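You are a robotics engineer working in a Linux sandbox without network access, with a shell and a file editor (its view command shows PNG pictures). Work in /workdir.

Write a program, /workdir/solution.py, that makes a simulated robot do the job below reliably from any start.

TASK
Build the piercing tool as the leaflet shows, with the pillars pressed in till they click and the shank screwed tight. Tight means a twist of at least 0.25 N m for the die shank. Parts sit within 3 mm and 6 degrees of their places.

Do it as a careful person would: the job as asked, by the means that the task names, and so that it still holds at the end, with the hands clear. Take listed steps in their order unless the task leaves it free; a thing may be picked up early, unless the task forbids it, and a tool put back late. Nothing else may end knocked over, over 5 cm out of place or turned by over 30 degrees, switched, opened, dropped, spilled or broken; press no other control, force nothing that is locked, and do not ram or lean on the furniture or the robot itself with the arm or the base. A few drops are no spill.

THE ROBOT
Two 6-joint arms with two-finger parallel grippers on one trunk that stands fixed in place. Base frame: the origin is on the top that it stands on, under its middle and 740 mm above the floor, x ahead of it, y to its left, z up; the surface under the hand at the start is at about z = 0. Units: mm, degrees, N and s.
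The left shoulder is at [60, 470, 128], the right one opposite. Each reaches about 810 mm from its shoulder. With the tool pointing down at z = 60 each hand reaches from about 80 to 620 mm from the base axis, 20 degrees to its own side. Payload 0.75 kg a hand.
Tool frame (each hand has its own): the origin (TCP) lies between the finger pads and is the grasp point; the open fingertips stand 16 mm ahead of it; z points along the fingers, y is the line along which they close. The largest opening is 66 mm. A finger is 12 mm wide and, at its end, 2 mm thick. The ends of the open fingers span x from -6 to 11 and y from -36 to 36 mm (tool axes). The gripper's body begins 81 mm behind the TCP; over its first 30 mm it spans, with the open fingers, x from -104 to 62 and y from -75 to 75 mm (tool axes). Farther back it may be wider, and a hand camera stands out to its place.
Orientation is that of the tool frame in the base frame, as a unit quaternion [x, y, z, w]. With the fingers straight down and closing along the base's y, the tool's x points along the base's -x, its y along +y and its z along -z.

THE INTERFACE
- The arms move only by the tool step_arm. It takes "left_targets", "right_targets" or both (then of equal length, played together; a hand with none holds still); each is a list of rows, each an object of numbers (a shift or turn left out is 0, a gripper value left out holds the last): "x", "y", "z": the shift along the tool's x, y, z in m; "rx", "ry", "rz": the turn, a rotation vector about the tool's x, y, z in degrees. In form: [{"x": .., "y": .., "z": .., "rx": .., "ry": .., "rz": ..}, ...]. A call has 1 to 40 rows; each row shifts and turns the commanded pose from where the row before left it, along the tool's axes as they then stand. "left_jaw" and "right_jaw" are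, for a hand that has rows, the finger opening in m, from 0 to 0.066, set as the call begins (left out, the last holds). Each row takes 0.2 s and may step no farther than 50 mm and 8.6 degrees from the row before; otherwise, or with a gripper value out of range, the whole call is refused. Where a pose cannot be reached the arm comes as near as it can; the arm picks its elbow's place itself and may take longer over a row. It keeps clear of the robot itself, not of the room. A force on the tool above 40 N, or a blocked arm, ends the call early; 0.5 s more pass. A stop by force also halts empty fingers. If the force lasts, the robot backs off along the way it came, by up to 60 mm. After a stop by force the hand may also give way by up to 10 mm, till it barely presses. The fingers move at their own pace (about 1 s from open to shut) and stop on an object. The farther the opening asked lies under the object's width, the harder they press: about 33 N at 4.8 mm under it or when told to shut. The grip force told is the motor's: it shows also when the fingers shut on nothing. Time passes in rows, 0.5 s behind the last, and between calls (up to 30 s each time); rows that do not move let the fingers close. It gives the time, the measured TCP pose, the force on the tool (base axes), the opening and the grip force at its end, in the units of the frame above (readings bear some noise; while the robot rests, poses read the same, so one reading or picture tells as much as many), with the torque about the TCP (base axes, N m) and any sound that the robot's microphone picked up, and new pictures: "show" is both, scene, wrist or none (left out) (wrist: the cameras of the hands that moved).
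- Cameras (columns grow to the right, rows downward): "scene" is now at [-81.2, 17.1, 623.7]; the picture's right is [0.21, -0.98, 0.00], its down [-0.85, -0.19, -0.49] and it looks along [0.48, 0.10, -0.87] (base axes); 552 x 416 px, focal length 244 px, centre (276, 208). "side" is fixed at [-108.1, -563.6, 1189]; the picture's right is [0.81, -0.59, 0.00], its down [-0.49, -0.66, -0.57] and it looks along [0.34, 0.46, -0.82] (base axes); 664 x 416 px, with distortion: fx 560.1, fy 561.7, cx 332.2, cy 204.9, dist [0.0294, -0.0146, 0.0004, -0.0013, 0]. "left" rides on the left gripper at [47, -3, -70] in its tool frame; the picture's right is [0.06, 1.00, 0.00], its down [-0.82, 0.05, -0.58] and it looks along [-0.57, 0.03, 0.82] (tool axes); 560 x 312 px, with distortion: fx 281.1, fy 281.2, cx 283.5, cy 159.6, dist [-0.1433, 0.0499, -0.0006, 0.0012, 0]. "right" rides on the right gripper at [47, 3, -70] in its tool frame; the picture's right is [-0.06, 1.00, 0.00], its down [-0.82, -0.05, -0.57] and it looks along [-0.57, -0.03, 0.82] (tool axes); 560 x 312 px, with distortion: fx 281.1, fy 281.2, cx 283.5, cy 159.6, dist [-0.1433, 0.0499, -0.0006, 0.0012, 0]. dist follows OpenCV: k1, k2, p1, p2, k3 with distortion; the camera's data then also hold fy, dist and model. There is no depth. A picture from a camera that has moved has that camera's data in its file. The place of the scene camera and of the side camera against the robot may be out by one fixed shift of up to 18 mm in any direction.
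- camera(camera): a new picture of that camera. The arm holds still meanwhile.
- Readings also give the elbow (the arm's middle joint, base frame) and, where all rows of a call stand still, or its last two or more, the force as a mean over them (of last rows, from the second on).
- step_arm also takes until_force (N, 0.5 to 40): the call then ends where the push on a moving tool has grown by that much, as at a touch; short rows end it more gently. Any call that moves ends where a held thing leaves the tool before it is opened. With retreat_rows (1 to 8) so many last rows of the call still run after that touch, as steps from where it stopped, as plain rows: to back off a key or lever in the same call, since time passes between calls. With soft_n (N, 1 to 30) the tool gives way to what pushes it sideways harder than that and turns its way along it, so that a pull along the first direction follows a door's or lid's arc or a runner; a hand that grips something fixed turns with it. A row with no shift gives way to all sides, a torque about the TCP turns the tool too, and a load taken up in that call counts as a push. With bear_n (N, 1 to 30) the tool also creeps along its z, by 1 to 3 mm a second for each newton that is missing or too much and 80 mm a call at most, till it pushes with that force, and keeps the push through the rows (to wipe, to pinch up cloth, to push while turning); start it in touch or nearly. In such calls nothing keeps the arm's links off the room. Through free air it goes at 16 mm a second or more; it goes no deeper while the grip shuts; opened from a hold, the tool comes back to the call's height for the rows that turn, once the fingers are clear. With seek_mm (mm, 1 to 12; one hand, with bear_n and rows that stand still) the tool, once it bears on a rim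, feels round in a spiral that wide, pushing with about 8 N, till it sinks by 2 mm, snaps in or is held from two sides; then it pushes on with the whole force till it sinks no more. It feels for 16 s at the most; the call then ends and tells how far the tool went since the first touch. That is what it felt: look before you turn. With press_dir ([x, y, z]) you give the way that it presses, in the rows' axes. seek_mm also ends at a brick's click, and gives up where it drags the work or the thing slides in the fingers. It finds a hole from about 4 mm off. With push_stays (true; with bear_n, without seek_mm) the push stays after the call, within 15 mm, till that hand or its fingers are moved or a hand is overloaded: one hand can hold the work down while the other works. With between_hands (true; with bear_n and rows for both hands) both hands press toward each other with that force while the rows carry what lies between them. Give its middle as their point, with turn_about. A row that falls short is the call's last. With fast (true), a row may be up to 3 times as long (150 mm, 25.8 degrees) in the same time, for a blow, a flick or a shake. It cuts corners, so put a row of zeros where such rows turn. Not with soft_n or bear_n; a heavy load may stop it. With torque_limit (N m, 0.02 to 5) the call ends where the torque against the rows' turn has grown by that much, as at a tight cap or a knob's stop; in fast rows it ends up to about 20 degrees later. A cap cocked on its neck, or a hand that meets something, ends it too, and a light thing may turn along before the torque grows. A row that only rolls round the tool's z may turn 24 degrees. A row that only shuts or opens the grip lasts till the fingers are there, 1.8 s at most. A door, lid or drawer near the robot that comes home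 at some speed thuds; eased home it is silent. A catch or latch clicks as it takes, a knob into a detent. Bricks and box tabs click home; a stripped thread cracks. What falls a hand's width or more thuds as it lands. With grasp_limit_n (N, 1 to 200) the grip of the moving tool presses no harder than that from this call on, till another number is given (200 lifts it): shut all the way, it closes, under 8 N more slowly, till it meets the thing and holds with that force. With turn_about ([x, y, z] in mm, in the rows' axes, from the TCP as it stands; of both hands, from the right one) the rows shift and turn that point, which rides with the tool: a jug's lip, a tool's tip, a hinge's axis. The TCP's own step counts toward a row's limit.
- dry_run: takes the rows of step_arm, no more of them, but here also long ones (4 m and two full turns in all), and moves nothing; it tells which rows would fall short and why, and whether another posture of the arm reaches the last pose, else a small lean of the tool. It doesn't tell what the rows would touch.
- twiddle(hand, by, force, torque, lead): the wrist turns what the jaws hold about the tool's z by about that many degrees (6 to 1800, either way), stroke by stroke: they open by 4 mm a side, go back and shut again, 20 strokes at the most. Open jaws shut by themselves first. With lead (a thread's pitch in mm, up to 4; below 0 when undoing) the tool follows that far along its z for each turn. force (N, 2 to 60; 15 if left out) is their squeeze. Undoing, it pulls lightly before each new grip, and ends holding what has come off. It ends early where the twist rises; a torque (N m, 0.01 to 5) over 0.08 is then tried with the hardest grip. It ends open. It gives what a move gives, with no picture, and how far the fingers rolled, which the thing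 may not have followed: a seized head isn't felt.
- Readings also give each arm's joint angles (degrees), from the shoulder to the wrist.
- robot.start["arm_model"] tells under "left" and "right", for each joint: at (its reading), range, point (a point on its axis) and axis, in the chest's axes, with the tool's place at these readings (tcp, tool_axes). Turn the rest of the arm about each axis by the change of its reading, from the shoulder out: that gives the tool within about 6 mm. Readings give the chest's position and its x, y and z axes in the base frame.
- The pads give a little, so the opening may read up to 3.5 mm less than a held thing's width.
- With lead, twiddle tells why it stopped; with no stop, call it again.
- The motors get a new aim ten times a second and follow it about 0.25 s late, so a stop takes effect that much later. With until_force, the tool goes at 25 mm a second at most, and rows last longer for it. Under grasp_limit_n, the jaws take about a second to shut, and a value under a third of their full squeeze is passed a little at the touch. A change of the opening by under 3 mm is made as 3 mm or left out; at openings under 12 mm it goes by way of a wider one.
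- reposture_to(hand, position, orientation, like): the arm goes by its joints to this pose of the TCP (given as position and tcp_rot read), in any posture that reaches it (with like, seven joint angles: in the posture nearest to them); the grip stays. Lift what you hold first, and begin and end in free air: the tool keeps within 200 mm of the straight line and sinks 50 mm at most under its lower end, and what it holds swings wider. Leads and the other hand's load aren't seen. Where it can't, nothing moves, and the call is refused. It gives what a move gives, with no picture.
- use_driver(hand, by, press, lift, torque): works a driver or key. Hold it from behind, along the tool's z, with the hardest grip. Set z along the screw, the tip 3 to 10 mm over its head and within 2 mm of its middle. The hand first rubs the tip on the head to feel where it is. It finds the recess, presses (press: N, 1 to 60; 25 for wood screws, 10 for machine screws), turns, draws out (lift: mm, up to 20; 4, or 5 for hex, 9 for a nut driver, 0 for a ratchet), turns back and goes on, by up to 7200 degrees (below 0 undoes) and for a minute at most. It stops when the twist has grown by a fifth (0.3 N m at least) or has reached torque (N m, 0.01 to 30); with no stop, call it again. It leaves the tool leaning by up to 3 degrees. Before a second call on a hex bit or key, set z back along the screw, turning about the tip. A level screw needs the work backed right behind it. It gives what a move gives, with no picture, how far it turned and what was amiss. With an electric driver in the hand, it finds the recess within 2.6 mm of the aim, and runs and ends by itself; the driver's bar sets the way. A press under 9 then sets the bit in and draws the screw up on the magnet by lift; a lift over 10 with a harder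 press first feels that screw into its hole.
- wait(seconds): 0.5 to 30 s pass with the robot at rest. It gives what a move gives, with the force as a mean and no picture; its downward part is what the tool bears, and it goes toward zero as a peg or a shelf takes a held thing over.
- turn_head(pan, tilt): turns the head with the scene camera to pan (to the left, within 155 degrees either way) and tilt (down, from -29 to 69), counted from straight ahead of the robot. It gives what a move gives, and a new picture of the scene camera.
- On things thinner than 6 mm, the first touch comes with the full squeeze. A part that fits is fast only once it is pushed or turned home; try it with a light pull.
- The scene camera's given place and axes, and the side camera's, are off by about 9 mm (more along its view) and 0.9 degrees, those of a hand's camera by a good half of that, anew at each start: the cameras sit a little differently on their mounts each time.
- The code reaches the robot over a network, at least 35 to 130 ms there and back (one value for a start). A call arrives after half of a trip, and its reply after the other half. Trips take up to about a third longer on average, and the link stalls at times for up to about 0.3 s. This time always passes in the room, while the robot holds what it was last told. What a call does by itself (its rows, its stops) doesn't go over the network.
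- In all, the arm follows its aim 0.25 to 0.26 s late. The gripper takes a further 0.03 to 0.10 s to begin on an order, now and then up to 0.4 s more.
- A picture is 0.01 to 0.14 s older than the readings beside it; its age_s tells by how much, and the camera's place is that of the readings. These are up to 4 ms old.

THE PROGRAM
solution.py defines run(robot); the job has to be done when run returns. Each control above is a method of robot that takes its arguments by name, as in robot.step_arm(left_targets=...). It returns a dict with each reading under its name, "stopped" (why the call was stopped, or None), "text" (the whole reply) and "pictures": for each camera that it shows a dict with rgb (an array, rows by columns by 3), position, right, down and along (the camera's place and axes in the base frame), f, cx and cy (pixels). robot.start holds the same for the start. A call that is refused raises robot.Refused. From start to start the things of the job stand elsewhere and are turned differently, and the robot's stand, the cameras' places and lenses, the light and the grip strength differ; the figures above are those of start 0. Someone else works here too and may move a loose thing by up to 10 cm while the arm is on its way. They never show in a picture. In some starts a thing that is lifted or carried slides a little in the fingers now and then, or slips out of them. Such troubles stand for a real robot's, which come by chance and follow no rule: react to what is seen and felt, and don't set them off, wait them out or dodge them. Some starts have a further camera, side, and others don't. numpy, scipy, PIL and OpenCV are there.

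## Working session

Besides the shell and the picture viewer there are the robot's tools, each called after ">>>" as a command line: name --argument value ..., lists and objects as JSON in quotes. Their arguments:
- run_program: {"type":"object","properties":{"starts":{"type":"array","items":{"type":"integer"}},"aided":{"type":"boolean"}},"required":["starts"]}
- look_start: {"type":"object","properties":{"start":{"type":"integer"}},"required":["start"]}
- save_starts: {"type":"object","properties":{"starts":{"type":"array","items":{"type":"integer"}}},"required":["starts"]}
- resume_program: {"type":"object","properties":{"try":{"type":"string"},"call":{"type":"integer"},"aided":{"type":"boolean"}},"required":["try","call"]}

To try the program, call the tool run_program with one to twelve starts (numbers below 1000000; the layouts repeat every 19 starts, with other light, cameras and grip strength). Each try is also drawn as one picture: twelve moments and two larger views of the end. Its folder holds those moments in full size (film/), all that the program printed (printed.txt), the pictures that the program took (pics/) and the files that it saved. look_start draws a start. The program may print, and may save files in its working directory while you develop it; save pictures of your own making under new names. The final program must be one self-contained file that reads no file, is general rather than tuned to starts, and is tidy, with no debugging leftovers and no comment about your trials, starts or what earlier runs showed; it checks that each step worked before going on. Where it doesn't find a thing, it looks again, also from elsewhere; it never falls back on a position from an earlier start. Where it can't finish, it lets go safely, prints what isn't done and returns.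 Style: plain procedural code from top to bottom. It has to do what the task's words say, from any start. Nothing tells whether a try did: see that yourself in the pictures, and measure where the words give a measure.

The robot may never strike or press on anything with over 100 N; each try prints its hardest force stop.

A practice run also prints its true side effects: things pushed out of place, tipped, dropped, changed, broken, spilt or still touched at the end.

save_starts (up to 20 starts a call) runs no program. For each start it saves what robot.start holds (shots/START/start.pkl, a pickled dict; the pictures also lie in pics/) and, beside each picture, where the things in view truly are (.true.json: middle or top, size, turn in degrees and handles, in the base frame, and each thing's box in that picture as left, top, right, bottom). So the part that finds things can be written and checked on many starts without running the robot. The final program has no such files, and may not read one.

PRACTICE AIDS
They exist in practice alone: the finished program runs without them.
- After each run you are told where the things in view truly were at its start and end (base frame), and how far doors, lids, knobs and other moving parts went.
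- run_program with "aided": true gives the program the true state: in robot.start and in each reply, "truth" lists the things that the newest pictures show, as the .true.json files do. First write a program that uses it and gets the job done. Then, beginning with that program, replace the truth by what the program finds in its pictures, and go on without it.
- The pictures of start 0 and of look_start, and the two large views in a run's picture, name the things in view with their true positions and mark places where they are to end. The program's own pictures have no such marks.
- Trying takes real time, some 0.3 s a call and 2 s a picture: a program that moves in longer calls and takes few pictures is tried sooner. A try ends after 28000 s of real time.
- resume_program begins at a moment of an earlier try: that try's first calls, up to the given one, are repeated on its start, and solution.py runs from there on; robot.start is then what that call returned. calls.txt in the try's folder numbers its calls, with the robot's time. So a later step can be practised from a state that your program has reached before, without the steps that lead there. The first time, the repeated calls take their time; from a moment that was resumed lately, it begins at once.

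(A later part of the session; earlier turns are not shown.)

View /workdir/v/a.png

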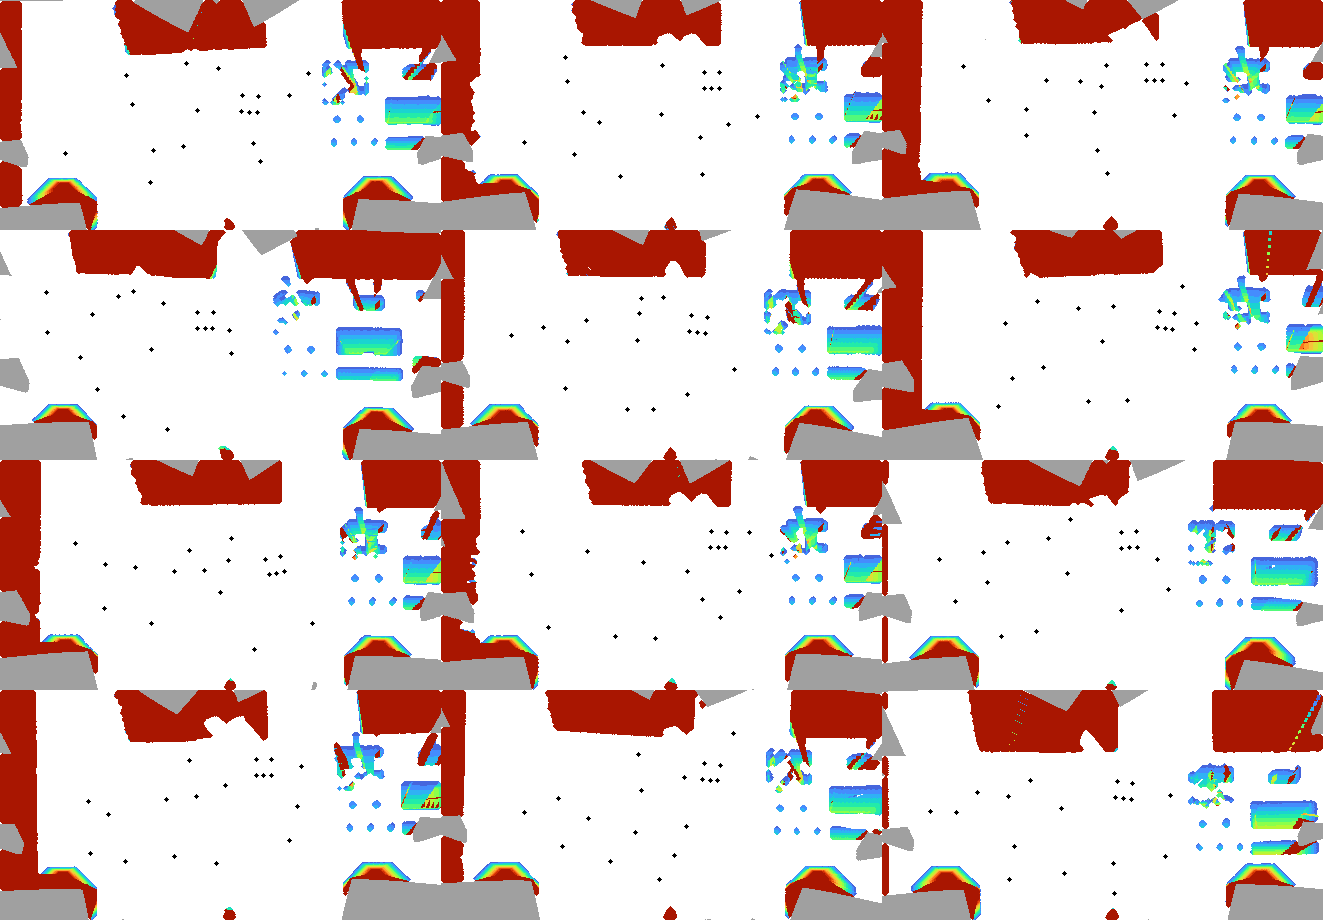

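```bash
cd /workdir; ls; ls src dev; wc -l src/*; cat src/a_base.py
```

```text
__pycache__
dev
pics
runs
shots
solution.py
src
start0
v
dev:
build.sh
e1.py
f1.py
f2.py
geo.py
h1.py
h2.py
h3.py
h4.py
h5.py
h6.py
h7.py
held
kin.py
lib0.py
m1.pkl
m1.py
m2.pkl
m2.py
m3.py
mont.py
p1.py
p2.py
p3.py
plot.py
replay.py
s1.py
s2.py
s3.py
s4.py
seq.py
t.py
vis0.py
y1.py

src:
a_base.py
b_see.py
c_move.py
d_find.py
d_plan.py
e_hands.py
f_job.py
t1.py
t2.py
t3.py
z_dbg.py
  338 src/a_base.py
  316 src/b_see.py
  191 src/c_move.py
  134 src/d_find.py
  193 src/d_plan.py
  276 src/e_hands.py
  100 src/f_job.py
   27 src/t1.py
   20 src/t2.py
   15 src/t3.py
  111 src/z_dbg.py
 1721 total
"""Builds the piercing tool with two soft, loosely calibrated arms.

Every hand picture is matched against edge models of the parts. One Kalman
filter turns these matches into the parts' poses and the arms' own errors.
Lengths are in mm and angles in degrees; poses are 4 x 4 matrices.
"""
import cv2
import numpy as np
from scipy import ndimage
from scipy.spatial.transform import Rotation

X, Y, Z = 0, 1, 2
BOTH = (1, -1)


class Record:
    """A plain bundle of named values."""

    def __init__(self, **values):
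        self.__dict__.update(values)


class Trouble(Exception):
    """A step did not work out."""


world = Record()


# ---------------------------------------------------------------- poses

def shift(x=0.0, y=0.0, z=0.0):
    pose = np.zeros(np.broadcast(x, y, z).shape + (4, 4)) + np.eye(4)
    pose[..., X, 3], pose[..., Y, 3], pose[..., Z, 3] = x, y, z
    return pose


def about(axis, degrees):
    angle = np.radians(degrees)
    i, j = (axis + 1) % 3, (axis + 2) % 3
    pose = np.zeros(np.shape(angle) + (4, 4)) + np.eye(4)
    pose[..., i, i] = pose[..., j, j] = np.cos(angle)
    pose[..., j, i], pose[..., i, j] = np.sin(angle), -np.sin(angle)
    return pose


def twist(step):
    """The pose for a shift followed by a rotation vector."""
    pose = shift(*step[:3])
    pose[:3, :3] = cv2.Rodrigues(np.radians(np.array(step[3:], float)))[0]
    return pose


def between(a, b):
    """The twist, in the axes of pose a, that leads to pose b."""
    pose = inverse(a) @ b
    return np.r_[pose[:3, 3], Rotation.from_matrix(pose[:3, :3]).as_rotvec(degrees=True)]


def inverse(pose):
    return np.linalg.inv(pose)


def carry(pose, points):
    return np.asarray(points) @ np.swapaxes(pose[..., :3, :3], -1, -2) + pose[..., None, :3, 3]


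def adjoint(pose):
    """Restates a small twist of a frame in the axes in which `pose` gives it."""
    turn, place = pose[:3, :3], pose[:3, 3]
    lever = np.radians(np.cross(place, turn.T).T)
    return np.block([[turn, lever], [np.zeros((3, 3)), turn]])


def length(vectors):
    return np.linalg.norm(vectors, axis=-1)


def heading(pose):
    return np.degrees(np.arctan2(pose[..., Y, X], pose[..., X, X]))


def lean(pose):
    return np.degrees(np.arccos(np.clip(pose[..., Z, Z], -1, 1)))


# ---------------------------------------------------------------- the parts

def slab(half_x, half_y, low, high, corner=0.0):
    return Record(round=False, half=np.array([half_x, half_y]),
                  low=low, high=high, corner=corner)


def rod(radius, low, high, top_bevel=0.0, foot_bevel=0.0):
    return Record(round=True, radius=radius, low=low, high=high,
                  top_bevel=top_bevel, foot_bevel=foot_bevel)


def pair(x, y, radius, z):
    return [(side * x, side * y, radius, z) for side in BOTH]


def kind(solids, holes, hue, width=0.0, tips=0.0, mass=0.0, swing=0):
    """The fingers grip `width` and end `tips` above the foot; a twist by `swing` frees it."""
    return Record(solids=solids, holes=holes, hue=np.array(hue, np.float32), width=width, tips=tips,
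                  mass=mass, swing=swing, height=max(solid.high for solid in solids),
                  round=all(solid.round for solid in solids),
                  radius=max(s.radius if s.round else length(s.half) for s in solids))


# Hues are log(red / green) and log(blue / green), counted from the table's.
STEEL, DULL, WOOD, BLUE = (-0.11, 0.21), (-0.07, 0.14), (0.11, -0.09), (-0.33, 0.54)
GREEN, BRONZE, GOLD = (-0.4, -0.16), (0.2, -0.44), (0.11, -0.47)

KINDS = {
    'shoe': kind([slab(92, 42, 0, 24, 8)], pair(64, 0, 9.3, 24) + pair(32, 12, 5.3, 24), STEEL),
    'rack': kind([slab(68, 42, 0, 22, 4)],
                 [(x, side * 23, radius, 22) for side in BOTH
                  for x, radius in ((0, 6.0), (48, 10.0), (-48, 4.7))], WOOD),
    'dowel': kind([rod(5, 0, 50, 1.2, 1.2)], [], DULL, 10, 29, 0.03, 45),
    'block': kind([slab(42, 25, 0, 16, 3)], pair(15, 0, 8.4, 16) + pair(32, 12, 5.5, 16),
                  STEEL, 50, 3, 0.45),
    'button': kind([rod(8, 0, 22, 1.3, 1.3)], [(0, 0, 4.3, 22)], DULL, 16, 15.5, 0.03, 45),
    'bridge': kind([slab(42, 25, 8, 16.5, 3)],
                   pair(15, 0, 4.6, 16.5) + pair(32, 12, 5.4, 16.5), BLUE, 50, 3, 0.25),
    'pillar': kind([rod(9, 0, 100, 2.9, 1.5)], [], DULL, 18, 42, 0.2, 15),
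    'spring': kind([rod(15.2, 0, 40)], [(0, 0, 9.5, 40)], GREEN, 30, 16, 0.04, 15),
    'bush': kind([rod(16, 0, 4.2), rod(12.3, 4.2, 23, 1.2)], [(0, 0, 9.4, 23)], BRONZE, 25, 7, 0.05, 15),
    'plate': kind([slab(83, 25, 0, 12, 5), rod(5, 12, 34, 1)],
                  pair(64, 0, 13.1, 12) + pair(15, 0, 4.45, 12), STEEL, 50, 2, 0.5),
    'punch': kind([rod(3.9, 0, 30), rod(6.4, 30, 38)], [], GOLD, 13, 31, 0.02, 15),
    'shank': kind([rod(22.5, 0, 8), rod(13, 8, 42, 2)], [], STEEL, 45, 1.5, 0.2),
}
PARTS = (['shoe', 'rack', 'plate', 'block', 'bridge', 'shank']
         + 2 * ['spring'] + 2 * ['bush'] + 2 * ['button'] + 2 * ['punch'] + 2 * ['pillar'] + 2 * ['dowel'])


# ---------------------------------------------------------------- the arms

UPPER_ARM, FOREARM, HAND = 305.85, 300.0, 199.7
GRIP_POINT = np.array([3.5, 0, 11])
LOWEST = np.array([-170, -85, 15, -100, 15, -168])
HIGHEST = np.array([170, 78, 150, 100, 120, 168])
STIFFNESS = np.array([43, 265, 227, 10.4, 37, 10.4])   # N m per radian

# An arm's errors: joint zeros, mounting, tool, a part that varies from place
# to place, sag under its own weight, and the lengths of its two long links.
ZERO, BASE, TOOL, LOCAL, FLEX, LINK = (slice(*ends) for ends in (
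    (0, 6), (6, 12), (12, 18), (18, 24), (24, 27), (27, 29)))
ARM_DOUBT = np.array([1.2, 1.2, 1.2, 3, 1.5, 1.5] + [4] * 3 + [0.5] * 3 + [0.8] * 3 + [0.3] * 3
                     + [0.6] * 3 + [0.15, 0.15, 0.4] + [0.6, 2, 2] + [2, 2])


def forward(angles, links=(0, 0)):
    """The hand's pose from the shoulder. Elbow angles count from straight."""
    waist, shoulder, elbow, roll, pitch, spin = np.moveaxis(angles, -1, 0)
    return (about(Z, waist) @ about(Y, shoulder) @ shift(z=UPPER_ARM + links[0])
            @ about(Y, elbow) @ shift(z=FOREARM + links[1])
            @ about(Z, roll) @ about(Y, pitch) @ about(Z, spin) @ shift(z=HAND))


def backward(pose, links=(0, 0)):
    """Joint angles for a pose from the shoulder; too far off, the elbow is straight."""
    upper, fore = UPPER_ARM + links[0], FOREARM + links[1]
    x, y, z = np.moveaxis(pose[..., :3, 3] - HAND * pose[..., :3, Z], -1, 0)
    elbow = np.arccos(np.clip((x * x + y * y + z * z - upper ** 2 - fore ** 2)
                              / (2 * upper * fore), -1, 1))
    shoulder = (np.arctan2(np.hypot(x, y), z)
                - np.arctan2(fore * np.sin(elbow), upper + fore * np.cos(elbow)))
    waist = np.arctan2(y, x)
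    wrist = about(Y, -np.degrees(shoulder + elbow)) @ about(Z, -np.degrees(waist)) @ pose
    return np.degrees(np.stack([waist, shoulder, elbow,
                                np.arctan2(wrist[..., Y, Z], wrist[..., X, Z]),
                                np.arccos(np.clip(wrist[..., Z, Z], -1, 1)),
                                np.arctan2(wrist[..., Z, Y], -wrist[..., Z, X])], -1))


def weights(angles, load=0.0):
    """The weight of the arm and its load as a moment on each joint, in kg m."""
    _, shoulder, elbow, roll, pitch, _ = np.radians(np.moveaxis(angles, -1, 0))
    fore = shoulder + elbow
    hand = (0.072 + 0.21 * load) * (np.sin(fore) * np.cos(pitch)
                                    + np.cos(fore) * np.sin(pitch) * np.cos(roll))
    on_elbow = (0.375 + 0.3 * load) * np.sin(fore) + hand
    on_shoulder = (0.667 + 0.306 * load) * np.sin(shoulder) + on_elbow
    none = 0 * hand
    return np.stack([none, on_shoulder, on_elbow, none, hand, none], -1)


def sag(errors, angles, load):
    flex = np.zeros(6)
    flex[[1, 2, 4]] = errors[FLEX]
    return errors[ZERO] + flex * weights(angles, load)


def hand_pose(arm, angles=None, errors=None):
    """Where the hand truly is at these readings of the motors."""
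    angles = arm.angles if angles is None else angles
    errors = arm.errors if errors is None else errors
    true = angles
    for _ in range(3):
        true = angles + sag(errors, true, arm.load)
    return (arm.shoulder @ twist(errors[BASE]) @ forward(true, errors[LINK])
            @ twist(errors[TOOL] + errors[LOCAL]))


def angles_for(arm, poses):
    """The readings of the motors at which the hand truly has these poses."""
    errors = arm.errors
    true = backward(inverse(arm.shoulder @ twist(errors[BASE])) @ poses
                    @ inverse(twist(errors[TOOL] + errors[LOCAL])), errors[LINK])
    return true - sag(errors, true, arm.load)


def within_reach(angles, spare=0.0):
    return ((angles > LOWEST + spare) & (angles < HIGHEST - spare)).all(-1)


# ---------------------------------------------------------------- the filter

def set_up(robot):
    world.robot = robot
    world.random = np.random.default_rng(0)
    world.arms, world.parts, world.sounds, world.room = [], [], [], None
    size = len(ARM_DOUBT)
    for number, name in enumerate(('left', 'right')):
        world.arms.append(Record(
            name=name, side=BOTH[number], shoulder=shift(60, 470 * BOTH[number], 128),
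            slot=np.arange(size) + number * size, errors=np.zeros(size), last_look=None,
            held=None, load=0.0, play=np.zeros((6, 2)),
            play_doubt=np.tile(np.diag([0.06, 0.01]), (6, 1, 1))))
    for number, name in enumerate(PARTS):
        world.parts.append(Record(name=name, kind=KINDS[name], pose=None, on=None, place=None, fit=None,
                                  slot=np.arange(6) + 2 * size + 6 * number))
    world.shoe, world.rack = world.parts[:2]
    world.doubt = np.diag(np.r_[ARM_DOUBT, ARM_DOUBT, np.ones(6 * len(PARTS))] ** 2)
    take_in(robot.start)
    for arm in world.arms:
        reading = arm.shoulder @ forward(arm.angles)
        arm.camera = inverse(reading) @ camera_pose(robot.start['pictures'][arm.name])


def take_in(reply):
    world.reply = reply
    world.sounds += reply.get('heard', '').replace(',', ' ').split()
    for arm in world.arms:
        pose = shift(*reply[arm.name + '_position'])
        pose[:3, :3] = Rotation.from_quat(reply[arm.name + '_tcp_rot']).as_matrix()
        arm.angles = backward(inverse(arm.shoulder) @ pose)
        arm.opening = reply[arm.name + '_grip_width']
        arm.force = np.array(reply.get(arm.name + '_mean force', reply[arm.name + '_wrist_force']))
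        arm.torque = np.array(reply[arm.name + '_moment'])


def pose_of(thing):
    """The pose of a part or a hand in the base frame; None stands for the table."""
    if thing is None:
        return np.eye(4)
    return hand_pose(thing) if thing in world.arms else pose_of(thing.on) @ thing.pose


def slope_of(thing):
    """How the filter's state moves a part or a hand, as a twist in its own axes."""
    slope = np.zeros((6, len(world.doubt)))
    if thing in world.arms:
        pose = hand_pose(thing)
        for index, step in zip(thing.slot, 0.01 * np.eye(len(thing.slot))):
            slope[:, index] = between(pose, hand_pose(thing, errors=thing.errors + step)) / 0.01
    elif thing is not None:
        slope = adjoint(inverse(thing.pose)) @ slope_of(thing.on)
        slope[:, thing.slot] += np.eye(6)
    return slope


def placed_parts():
    return [part for part in world.parts if part.pose is not None]


def put(part, on, pose, doubt):
    """Forgets what was known of a part and gives it a new pose on its carrier."""
    part.on, part.pose = on, pose
    world.doubt[part.slot] = world.doubt[:, part.slot] = 0
    loosen(part, doubt)


def loosen(part, doubt):
    world.doubt[part.slot, part.slot] += np.square(doubt)


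def lay(part, pose, doubt):
    """Notes that a part stands upright on the table."""
    put(part, None, shift(*pose[:2, 3]) @ about(Z, heading(pose)),
        [doubt, doubt, 0.05, 0.03, 0.03, 0.1 if part.kind.round else doubt])


def slip_spread(part, pivot, slide):
    """The covariance of a held part that turns between the pads and slides down along them."""
    turns = (adjoint(inverse(part.pose) @ shift(*GRIP_POINT))
             * [slide / 4, 0.05, slide / 4, pivot / 6, pivot, pivot / 6])
    return turns @ turns.T + np.diag([0, 0, slide ** 2, 0, 0, 0])


def may_have_slipped(part, pivot, slide):
    world.doubt[np.ix_(part.slot, part.slot)] += slip_spread(part, pivot, slide)


def hand_over(part, carrier):
    """From now on the part moves with another carrier; it stays where it is."""
    pose = inverse(pose_of(carrier)) @ pose_of(part)
    change = np.eye(len(world.doubt))
    change[part.slot] = slope_of(part) - adjoint(inverse(pose)) @ slope_of(carrier)
    world.doubt = change @ world.doubt @ change.T
    part.on, part.pose = carrier, pose


def learn(slope, before, found, after):
    """Takes in that a twist with covariance `before` was `found` with covariance `after`."""
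    gain = np.linalg.solve(before, slope @ world.doubt).T
    step = gain @ found
    world.doubt -= gain @ (before - after) @ gain.T
    world.doubt = (world.doubt + world.doubt.T) / 2
    for arm in world.arms:
        arm.errors = arm.errors + step[arm.slot]
    for part in placed_parts():
        part.pose = part.pose @ twist(step[part.slot])


def forget_local_error(arm):
    """An arm's local error fades with the way that it has gone."""
    if arm.last_look is not None:
        way = length((arm.angles - arm.last_look) / [25, 25, 40, 50, 50, 90])
        keep, slot = np.exp(-way), arm.slot[LOCAL]
        arm.errors[LOCAL] *= keep
        world.doubt[slot] *= keep
        world.doubt[:, slot] *= keep
        world.doubt[slot, slot] += (1 - keep ** 2) * ARM_DOUBT[LOCAL] ** 2
    arm.last_look = arm.angles
```

```bash
cd /workdir; cat src/b_see.py
```

```text
# ---------------------------------------------------------------- edges in pictures

def camera_pose(picture):
    pose = shift(*picture['position'])
    axes = np.array([picture['right'], picture['down'], picture['along']]).T
    pose[:3, :3] = Rotation.from_matrix(axes).as_matrix()
    return pose


def make_view(picture):
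    image = cv2.GaussianBlur(picture['rgb'].astype(np.float32), (0, 0), 0.6) + 12
    return Record(image=image, free=np.ones(image.shape[:2], np.uint8), ridges=None,
                  focus=np.array([picture['f'], picture.get('fy', picture['f'])]),
                  centre=np.array([picture['cx'], picture['cy']]),
                  lens=np.array(picture.get('dist', np.zeros(5))))


def project(view, points):
    """Pixels of points that are given in the camera's axes."""
    depth = np.maximum(points[..., Z], 5)
    x, y = points[..., X] / depth, points[..., Y] / depth
    k1, k2, p1, p2, _ = view.lens
    r = np.minimum(x * x + y * y, 3)
    bend = 1 + r * (k1 + k2 * r)
    return np.stack([x * bend + 2 * p1 * x * y + p2 * (r + 2 * x * x),
                     y * bend + 2 * p2 * x * y + p1 * (r + 2 * y * y)], -1) * view.focus + view.centre


def sample(image, pixels):
    pixels = pixels.astype(np.float32)
    return cv2.remap(image, pixels[..., 0], pixels[..., 1], cv2.INTER_LINEAR,
                     borderMode=cv2.BORDER_REPLICATE)


def in_sight(view, pixels):
    size = np.array(view.free.shape[::-1])
    at = np.clip(pixels, 0, size - 1).round().astype(int)
    return ((pixels > 3) & (pixels < size - 4)).all(-1) & (view.free[at[..., 1], at[..., 0]] > 0)


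def ring(x, y, radius, z, count=24):
    """Points of an edge, each with its direction."""
    angle = (np.arange(count) + 0.5) * 2 * np.pi / count
    cos, sin, none = np.cos(angle), np.sin(angle), np.zeros(count)
    return np.c_[x + radius * cos, y + radius * sin, z + none, -sin, cos, none]


def line(a, b):
    a, way = np.array(a, float), np.subtract(b, a)
    count = int(np.clip(2 * np.sqrt(length(way)), 4, 22))
    steps = (np.arange(count)[:, None] + 0.5) / count
    return np.c_[a + steps * way, np.tile(way / length(way), (count, 1))]


def edges_of(shape, eye):
    """The edges of a part, and its outline as seen from `eye`."""
    edges = [ring(*hole) for hole in shape.holes]
    for solid in shape.solids:
        if solid.round:
            top, foot = solid.high - solid.top_bevel, solid.low + solid.foot_bevel
            edges += [ring(0, 0, solid.radius, top), ring(0, 0, solid.radius, foot)]
            if solid.top_bevel:
                edges.append(ring(0, 0, solid.radius - solid.top_bevel, solid.high))
            spread = np.arccos(min(1, solid.radius / length(eye[:2])))
            for side in BOTH:
                angle = np.arctan2(eye[Y], eye[X]) + side * spread
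                x, y = solid.radius * np.cos(angle), solid.radius * np.sin(angle)
                edges.append(line((x, y, foot), (x, y, top)))
        else:
            (x, y), corner = solid.half, solid.corner
            for z in (solid.low, solid.high):
                for side in BOTH:
                    edges += [line((corner - x, side * y, z), (x - corner, side * y, z)),
                              line((side * x, corner - y, z), (side * x, y - corner, z))]
    return np.vstack(edges)


def hidden_by(shape, points, eye, grow):
    """Whether the part lies between the eye and each point (both in its axes)."""
    rays = eye - points
    rays[abs(rays) < 1e-9] = 1e-9
    hidden = np.zeros(len(points), bool)
    for solid in shape.solids:
        if solid.round:
            bounds = [(Z, solid.low + 0.8 * solid.foot_bevel, solid.high - 0.8 * solid.top_bevel)]
        else:
            bounds = [(Z, solid.low, solid.high)] + [(a, -solid.half[a], solid.half[a]) for a in (X, Y)]
        enter, leave = 0.0, 1.0
        for axis, low, high in bounds:
            ends = (np.array([[low - grow], [high + grow]]) - points[:, axis]) / rays[:, axis]
            enter, leave = np.maximum(enter, ends.min(0)), np.minimum(leave, ends.max(0))
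        hit = enter < leave
        if solid.round:
            at, way = points[:, :2], rays[:, :2]
            nearest = np.clip(-(at * way).sum(1) / (way * way).sum(1), enter, leave)
            hit &= length(at + nearest[:, None] * way) < solid.radius + grow
        hidden |= hit
    return hidden


def visible_edges(view, shape, pose, others):
    """Edge points that the camera sees. Poses are in the camera's axes."""
    eye = inverse(pose)[:3, 3]
    edges = edges_of(shape, eye)
    edges = edges[~hidden_by(shape, edges[:, :3], eye, -0.25)]
    points = carry(pose, edges[:, :3])
    seen = (points[:, Z] > 20) & in_sight(view, project(view, points))
    for other, other_pose in others:
        if seen.any():
            into = inverse(other_pose)
            seen[seen] = ~hidden_by(other, carry(into, points[seen]), into[:3, 3], -0.1)
    return edges[seen]


def in_picture(view, edges, pose):
    """Pixels and normals of edge points, and how a twist of the pose moves them."""
    points = edges[:, :3]
    nudges = ([points, points + 0.01 * edges[:, 3:]] + [points + 0.01 * axis for axis in np.eye(3)]
              + [points + np.radians(0.01) * np.cross(axis, points) for axis in np.eye(3)])
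    pixels = project(view, carry(pose, np.array(nudges)))
    moves = (pixels[1:] - pixels[0]) / 0.01
    normals = moves[0][:, ::-1] * [1, -1] / (length(moves[0])[:, None] + 1e-9)
    return pixels[0], normals, moves[1:]


def contrast(change):
    """The strength of a change in colour; a change of hue counts more than one of light."""
    grey = change.mean(-1)
    return np.sqrt(grey ** 2 + 6 * np.square(change - grey[..., None]).mean(-1))


def nearest_edges(view, pixels, normals, blur):
    """How far along each normal the picture has an edge, and how clear it is."""
    reach = np.ceil(2.5 * blur) + 1
    steps = np.arange(-reach, reach + 0.1, 0.5)
    colours = sample(view.image, pixels[:, None] + steps[:, None] * normals[:, None])
    middle = len(steps) // 2
    light = colours[:, middle - 4:middle + 5].mean(1)[:, None]
    ridge = contrast((colours[:, 2:] - colours[:, :-2]) / light)
    before, here, after, steps = ridge[:, :-2], ridge[:, 1:-1], ridge[:, 2:], steps[2:-2]
    score = ((here >= after) & (here > before)) * np.minimum(here, 0.12)
    score = score * np.exp(-0.5 * (steps / (1.3 * blur)) ** 2)
    best = np.arange(len(pixels)), score.argmax(1)
    bend = np.minimum(before[best] - 2 * here[best] + after[best], -1e-9)
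    offsets = steps[best[1]] + 0.25 * np.clip((before[best] - after[best]) / bend, -1, 1)
    return offsets, (score[best] > 0) * np.clip((here[best] - 0.012) / 0.06, 0, 1)


def ridges_of(view):
    """Maps of edge strength, one for each of eight directions."""
    if view.ridges is None:
        light = np.log(view.image)
        across, down = (cv2.Sobel(light, cv2.CV_32F, *order) / 8 for order in ((1, 0), (0, 1)))
        maps = [contrast(across * np.float32(np.cos(a)) + down * np.float32(np.sin(a)))
                for a in np.arange(8) * np.pi / 8]
        view.ridges = np.array([cv2.GaussianBlur(np.minimum(m, 0.07) / 0.07 * view.free, (0, 0), 1.0)
                                for m in maps])
    return view.ridges


def rough_fit(view, edges, pose, doubt):
    """The best of a narrowing cloud of twists drawn from the covariance `doubt`."""
    pixels, normals, moves = in_picture(view, edges, pose)
    ridges = ridges_of(view)
    way = np.round(np.arctan2(normals[:, 1], normals[:, 0]) * 8 / np.pi).astype(int) % 8
    root = np.linalg.cholesky(doubt)
    cloud = np.zeros((1, 6))
    for spread, count in ((1.3, 2400), (0.35, 40), (0.12, 30), (0.04, 20)):
        cloud = np.repeat(cloud, count, 0)
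        cloud += spread * world.random.standard_normal(cloud.shape)
        at = pixels + np.tensordot(cloud @ root.T, moves, 1)
        at = np.clip(at, 0, np.array(view.free.shape[::-1]) - 1).round().astype(int)
        score = ridges[way, at[..., 1], at[..., 0]].mean(1) - 0.003 * np.square(cloud).sum(1)
        cloud = cloud[np.argsort(-score)[:20]]
    return root @ cloud[0]


def fine_fit(view, edges, pose, doubt, step, blurs):
    """Pulls the edges onto the picture's: the twist, its covariance and the share that fit."""
    prior = np.linalg.inv(doubt)
    for blur in blurs:
        pixels, normals, moves = in_picture(view, edges, pose @ twist(step))
        offsets, clear = nearest_edges(view, pixels, normals, blur)
        slope = (moves * normals).sum(-1).T
        change = np.zeros(6)
        for _ in range(4):
            miss = offsets - slope @ change
            weight = clear / (1 + (miss / (0.6 * blur)) ** 2) ** 2 / (0.9 * blur) ** 2
            known = slope.T @ (weight[:, None] * slope) + prior
            change = np.linalg.solve(known, slope.T @ (weight * offsets) - prior @ step)
        step = step + change
    return step, np.linalg.inv(known), float(np.mean(clear * (abs(miss) < 0.9)))


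def fit_part(view, shape, pose, doubt, others):
    """Finds a part near its expected pose in the camera's axes; None if too little shows."""
    edges = visible_edges(view, shape, pose, others)
    if len(edges) < 16:
        return None
    moves = in_picture(view, edges, pose)[2]
    spread = np.sqrt(np.einsum('inp,ij,jnp->', moves, doubt, moves) / len(edges) / 2)
    step, blurs = np.zeros(6), (2, 1.5, 1, 1)
    if spread > 1.5:
        step = rough_fit(view, edges, pose, doubt)
        step = fine_fit(view, edges, pose, doubt, step, (3, 2, 1.5) if spread > 6 else (1.5,))[0]
        edges, blurs = visible_edges(view, shape, pose @ twist(step), others), (1.5, 1, 1)
        if len(edges) < 16:
            return None
    step, after, share = fine_fit(view, edges, pose, doubt, step, blurs)
    return Record(step=step, after=after, share=share, count=len(edges), spread=spread,
                  surprise=np.sqrt(step @ np.linalg.solve(doubt, step)))


# ---------------------------------------------------------------- the hand cameras

# Corners of a finger, from its inner face: tip, far edge and outer edge.
TIP_NEAR, TIP_FAR, TIP_OUTER = (8.4, 0, 14.8), (-1.4, 0, 14.8), (8.4, 2.3, 14.8)
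FAR_EDGE, OUTER_EDGE = (-14.25, 3.55, -21.2), (14.8, 15.2, -16.2)
PAD_X, TIP_Z = 3.0, 15.5
FIT_NOISE = np.diag(np.square([0.12, 0.12, 0.2, 0.12, 0.12, 0.06]))


def on_finger(points, side, opening):
    return (np.array(points, float) + [0, opening / 2, 0]) * [1, side, 1]


def find_fingers(arm, picture):
    """Finds the camera's true place on the hand from the fingers' dark outline."""
    view = make_view(picture)
    outline = ((TIP_NEAR, TIP_FAR), (TIP_FAR, FAR_EDGE), (OUTER_EDGE, TIP_OUTER))
    edges = np.vstack([line(*on_finger(ends, side, arm.opening)[::-side])
                       for side in BOTH for ends in outline])
    pose = inverse(arm.camera)
    normals = in_picture(view, edges, pose)[1]
    trials = np.mgrid[-12:12.1, -12:12.1, -24:24.1:1.5].reshape(3, -1).T
    pixels = project(view, carry(pose, edges[:, :3]) + trials[:, None])
    light = cv2.GaussianBlur(np.log(view.image.mean(2)), (0, 0), 2)
    rise = sample(light, pixels + 1.5 * normals) - sample(light, pixels - 1.5 * normals)
    pose = shift(*trials[np.clip(rise, -0.1, 0.5).mean(1).argmax()]) @ pose
    doubt = np.diag(np.square([5, 5, 5, 0.3, 0.3, 0.3]))
    step, _, share = fine_fit(view, edges, pose, doubt, np.zeros(6), (3, 2, 1.5, 1, 1))
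    return inverse(pose @ twist(step)), share


def hand_view(arm, picture):
    """A hand camera's view, with the fingers masked out."""
    view = make_view(picture)
    outline = [(-23, 6, -45), FAR_EDGE, TIP_FAR, TIP_NEAR, TIP_OUTER, OUTER_EDGE,
               (14.8, 45, -16.2), (14.8, 110, -16.2), (-70, 160, -45), (-70, 6, -65)]
    for side in BOTH:
        pixels = project(view, carry(inverse(arm.camera), on_finger(outline, side, arm.opening)))
        cv2.fillPoly(view.free, [pixels.round().astype(np.int32)], 0)
    view.free = cv2.erode(view.free, np.ones((5, 5), np.uint8))
    return view


def support(view, shape, pose, others):
    """The share of a part's edges that show at all, and are not better put down to the others."""
    taken = np.zeros_like(view.free)
    for other, other_pose in others:
        edges = visible_edges(view, other, other_pose, [])
        ends = project(view, carry(other_pose, edges[:, None, :3] + [[-1.5], [1.5]] * edges[:, None, 3:]))
        cv2.polylines(taken, list(ends.round().astype(np.int32)), False, 1, 3)
    pixels, normals, _ = in_picture(view, visible_edges(view, shape, pose, others), pose)
    offsets, clear = nearest_edges(view, pixels, normals, 1)
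    columns, rows = pixels.round().astype(int).T
    return np.minimum(np.minimum(4 * clear, 1) * np.exp(-0.8 * offsets ** 2), 1 - 0.6 * taken[rows, columns]).mean()


def slipped_fit(view, part, pose, doubt, others):
    """A fit of the held part that allows for a slip, if it is plainly better than the one without."""
    wide = fit_part(view, part.kind, pose, doubt + slip_spread(part, 7, 3), others)
    if is_good(wide) and part.fit is not None and wide.share > part.fit.share:
        gain = np.subtract(*(support(view, part.kind, pose @ twist(fit.step), others) for fit in (wide, part.fit)))
        if gain > 0.03 and gain + wide.share - part.fit.share > 0.2:
            return wide
    return None


def match(arm, view, parts):
    """Matches those of the parts that should be in view, and notes for each how well it fits."""
    hand_slope = None
    for part in sorted(parts, key=lambda p: (p is arm.held, -p.kind.radius)):
        into = inverse(hand_pose(arm) @ arm.camera)
        pose, part.fit = into @ pose_of(part), None
        if len(visible_edges(view, part.kind, pose, [])) < 16:
            continue
        hand_slope = slope_of(arm) if hand_slope is None else hand_slope
        others = [(other.kind, into @ pose_of(other)) for other in placed_parts() if other is not part]
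        slope = slope_of(part) - adjoint(inverse(arm.camera @ pose)) @ hand_slope
        doubt = slope @ world.doubt @ slope.T + FIT_NOISE
        part.fit = fit_part(view, part.kind, pose, doubt, others)
        wide = part is arm.held and slipped_fit(view, part, pose, doubt, others)
        if wide:
            may_have_slipped(part, 7, 3)
            part.fit, doubt = wide, doubt + slip_spread(part, 7, 3)
        if is_good(part.fit):
            learn(slope, doubt, part.fit.step, part.fit.after)


def study(arm, view):
    forget_local_error(arm)
    match(arm, view, placed_parts())


def is_good(fit):
    return fit is not None and fit.share > 0.42 and fit.surprise < 6


def look(arm):
    send(arm, [arm.aim], show='wrist')
    view = hand_view(arm, world.reply['pictures'][arm.name])
    study(arm, view)
    return view
```

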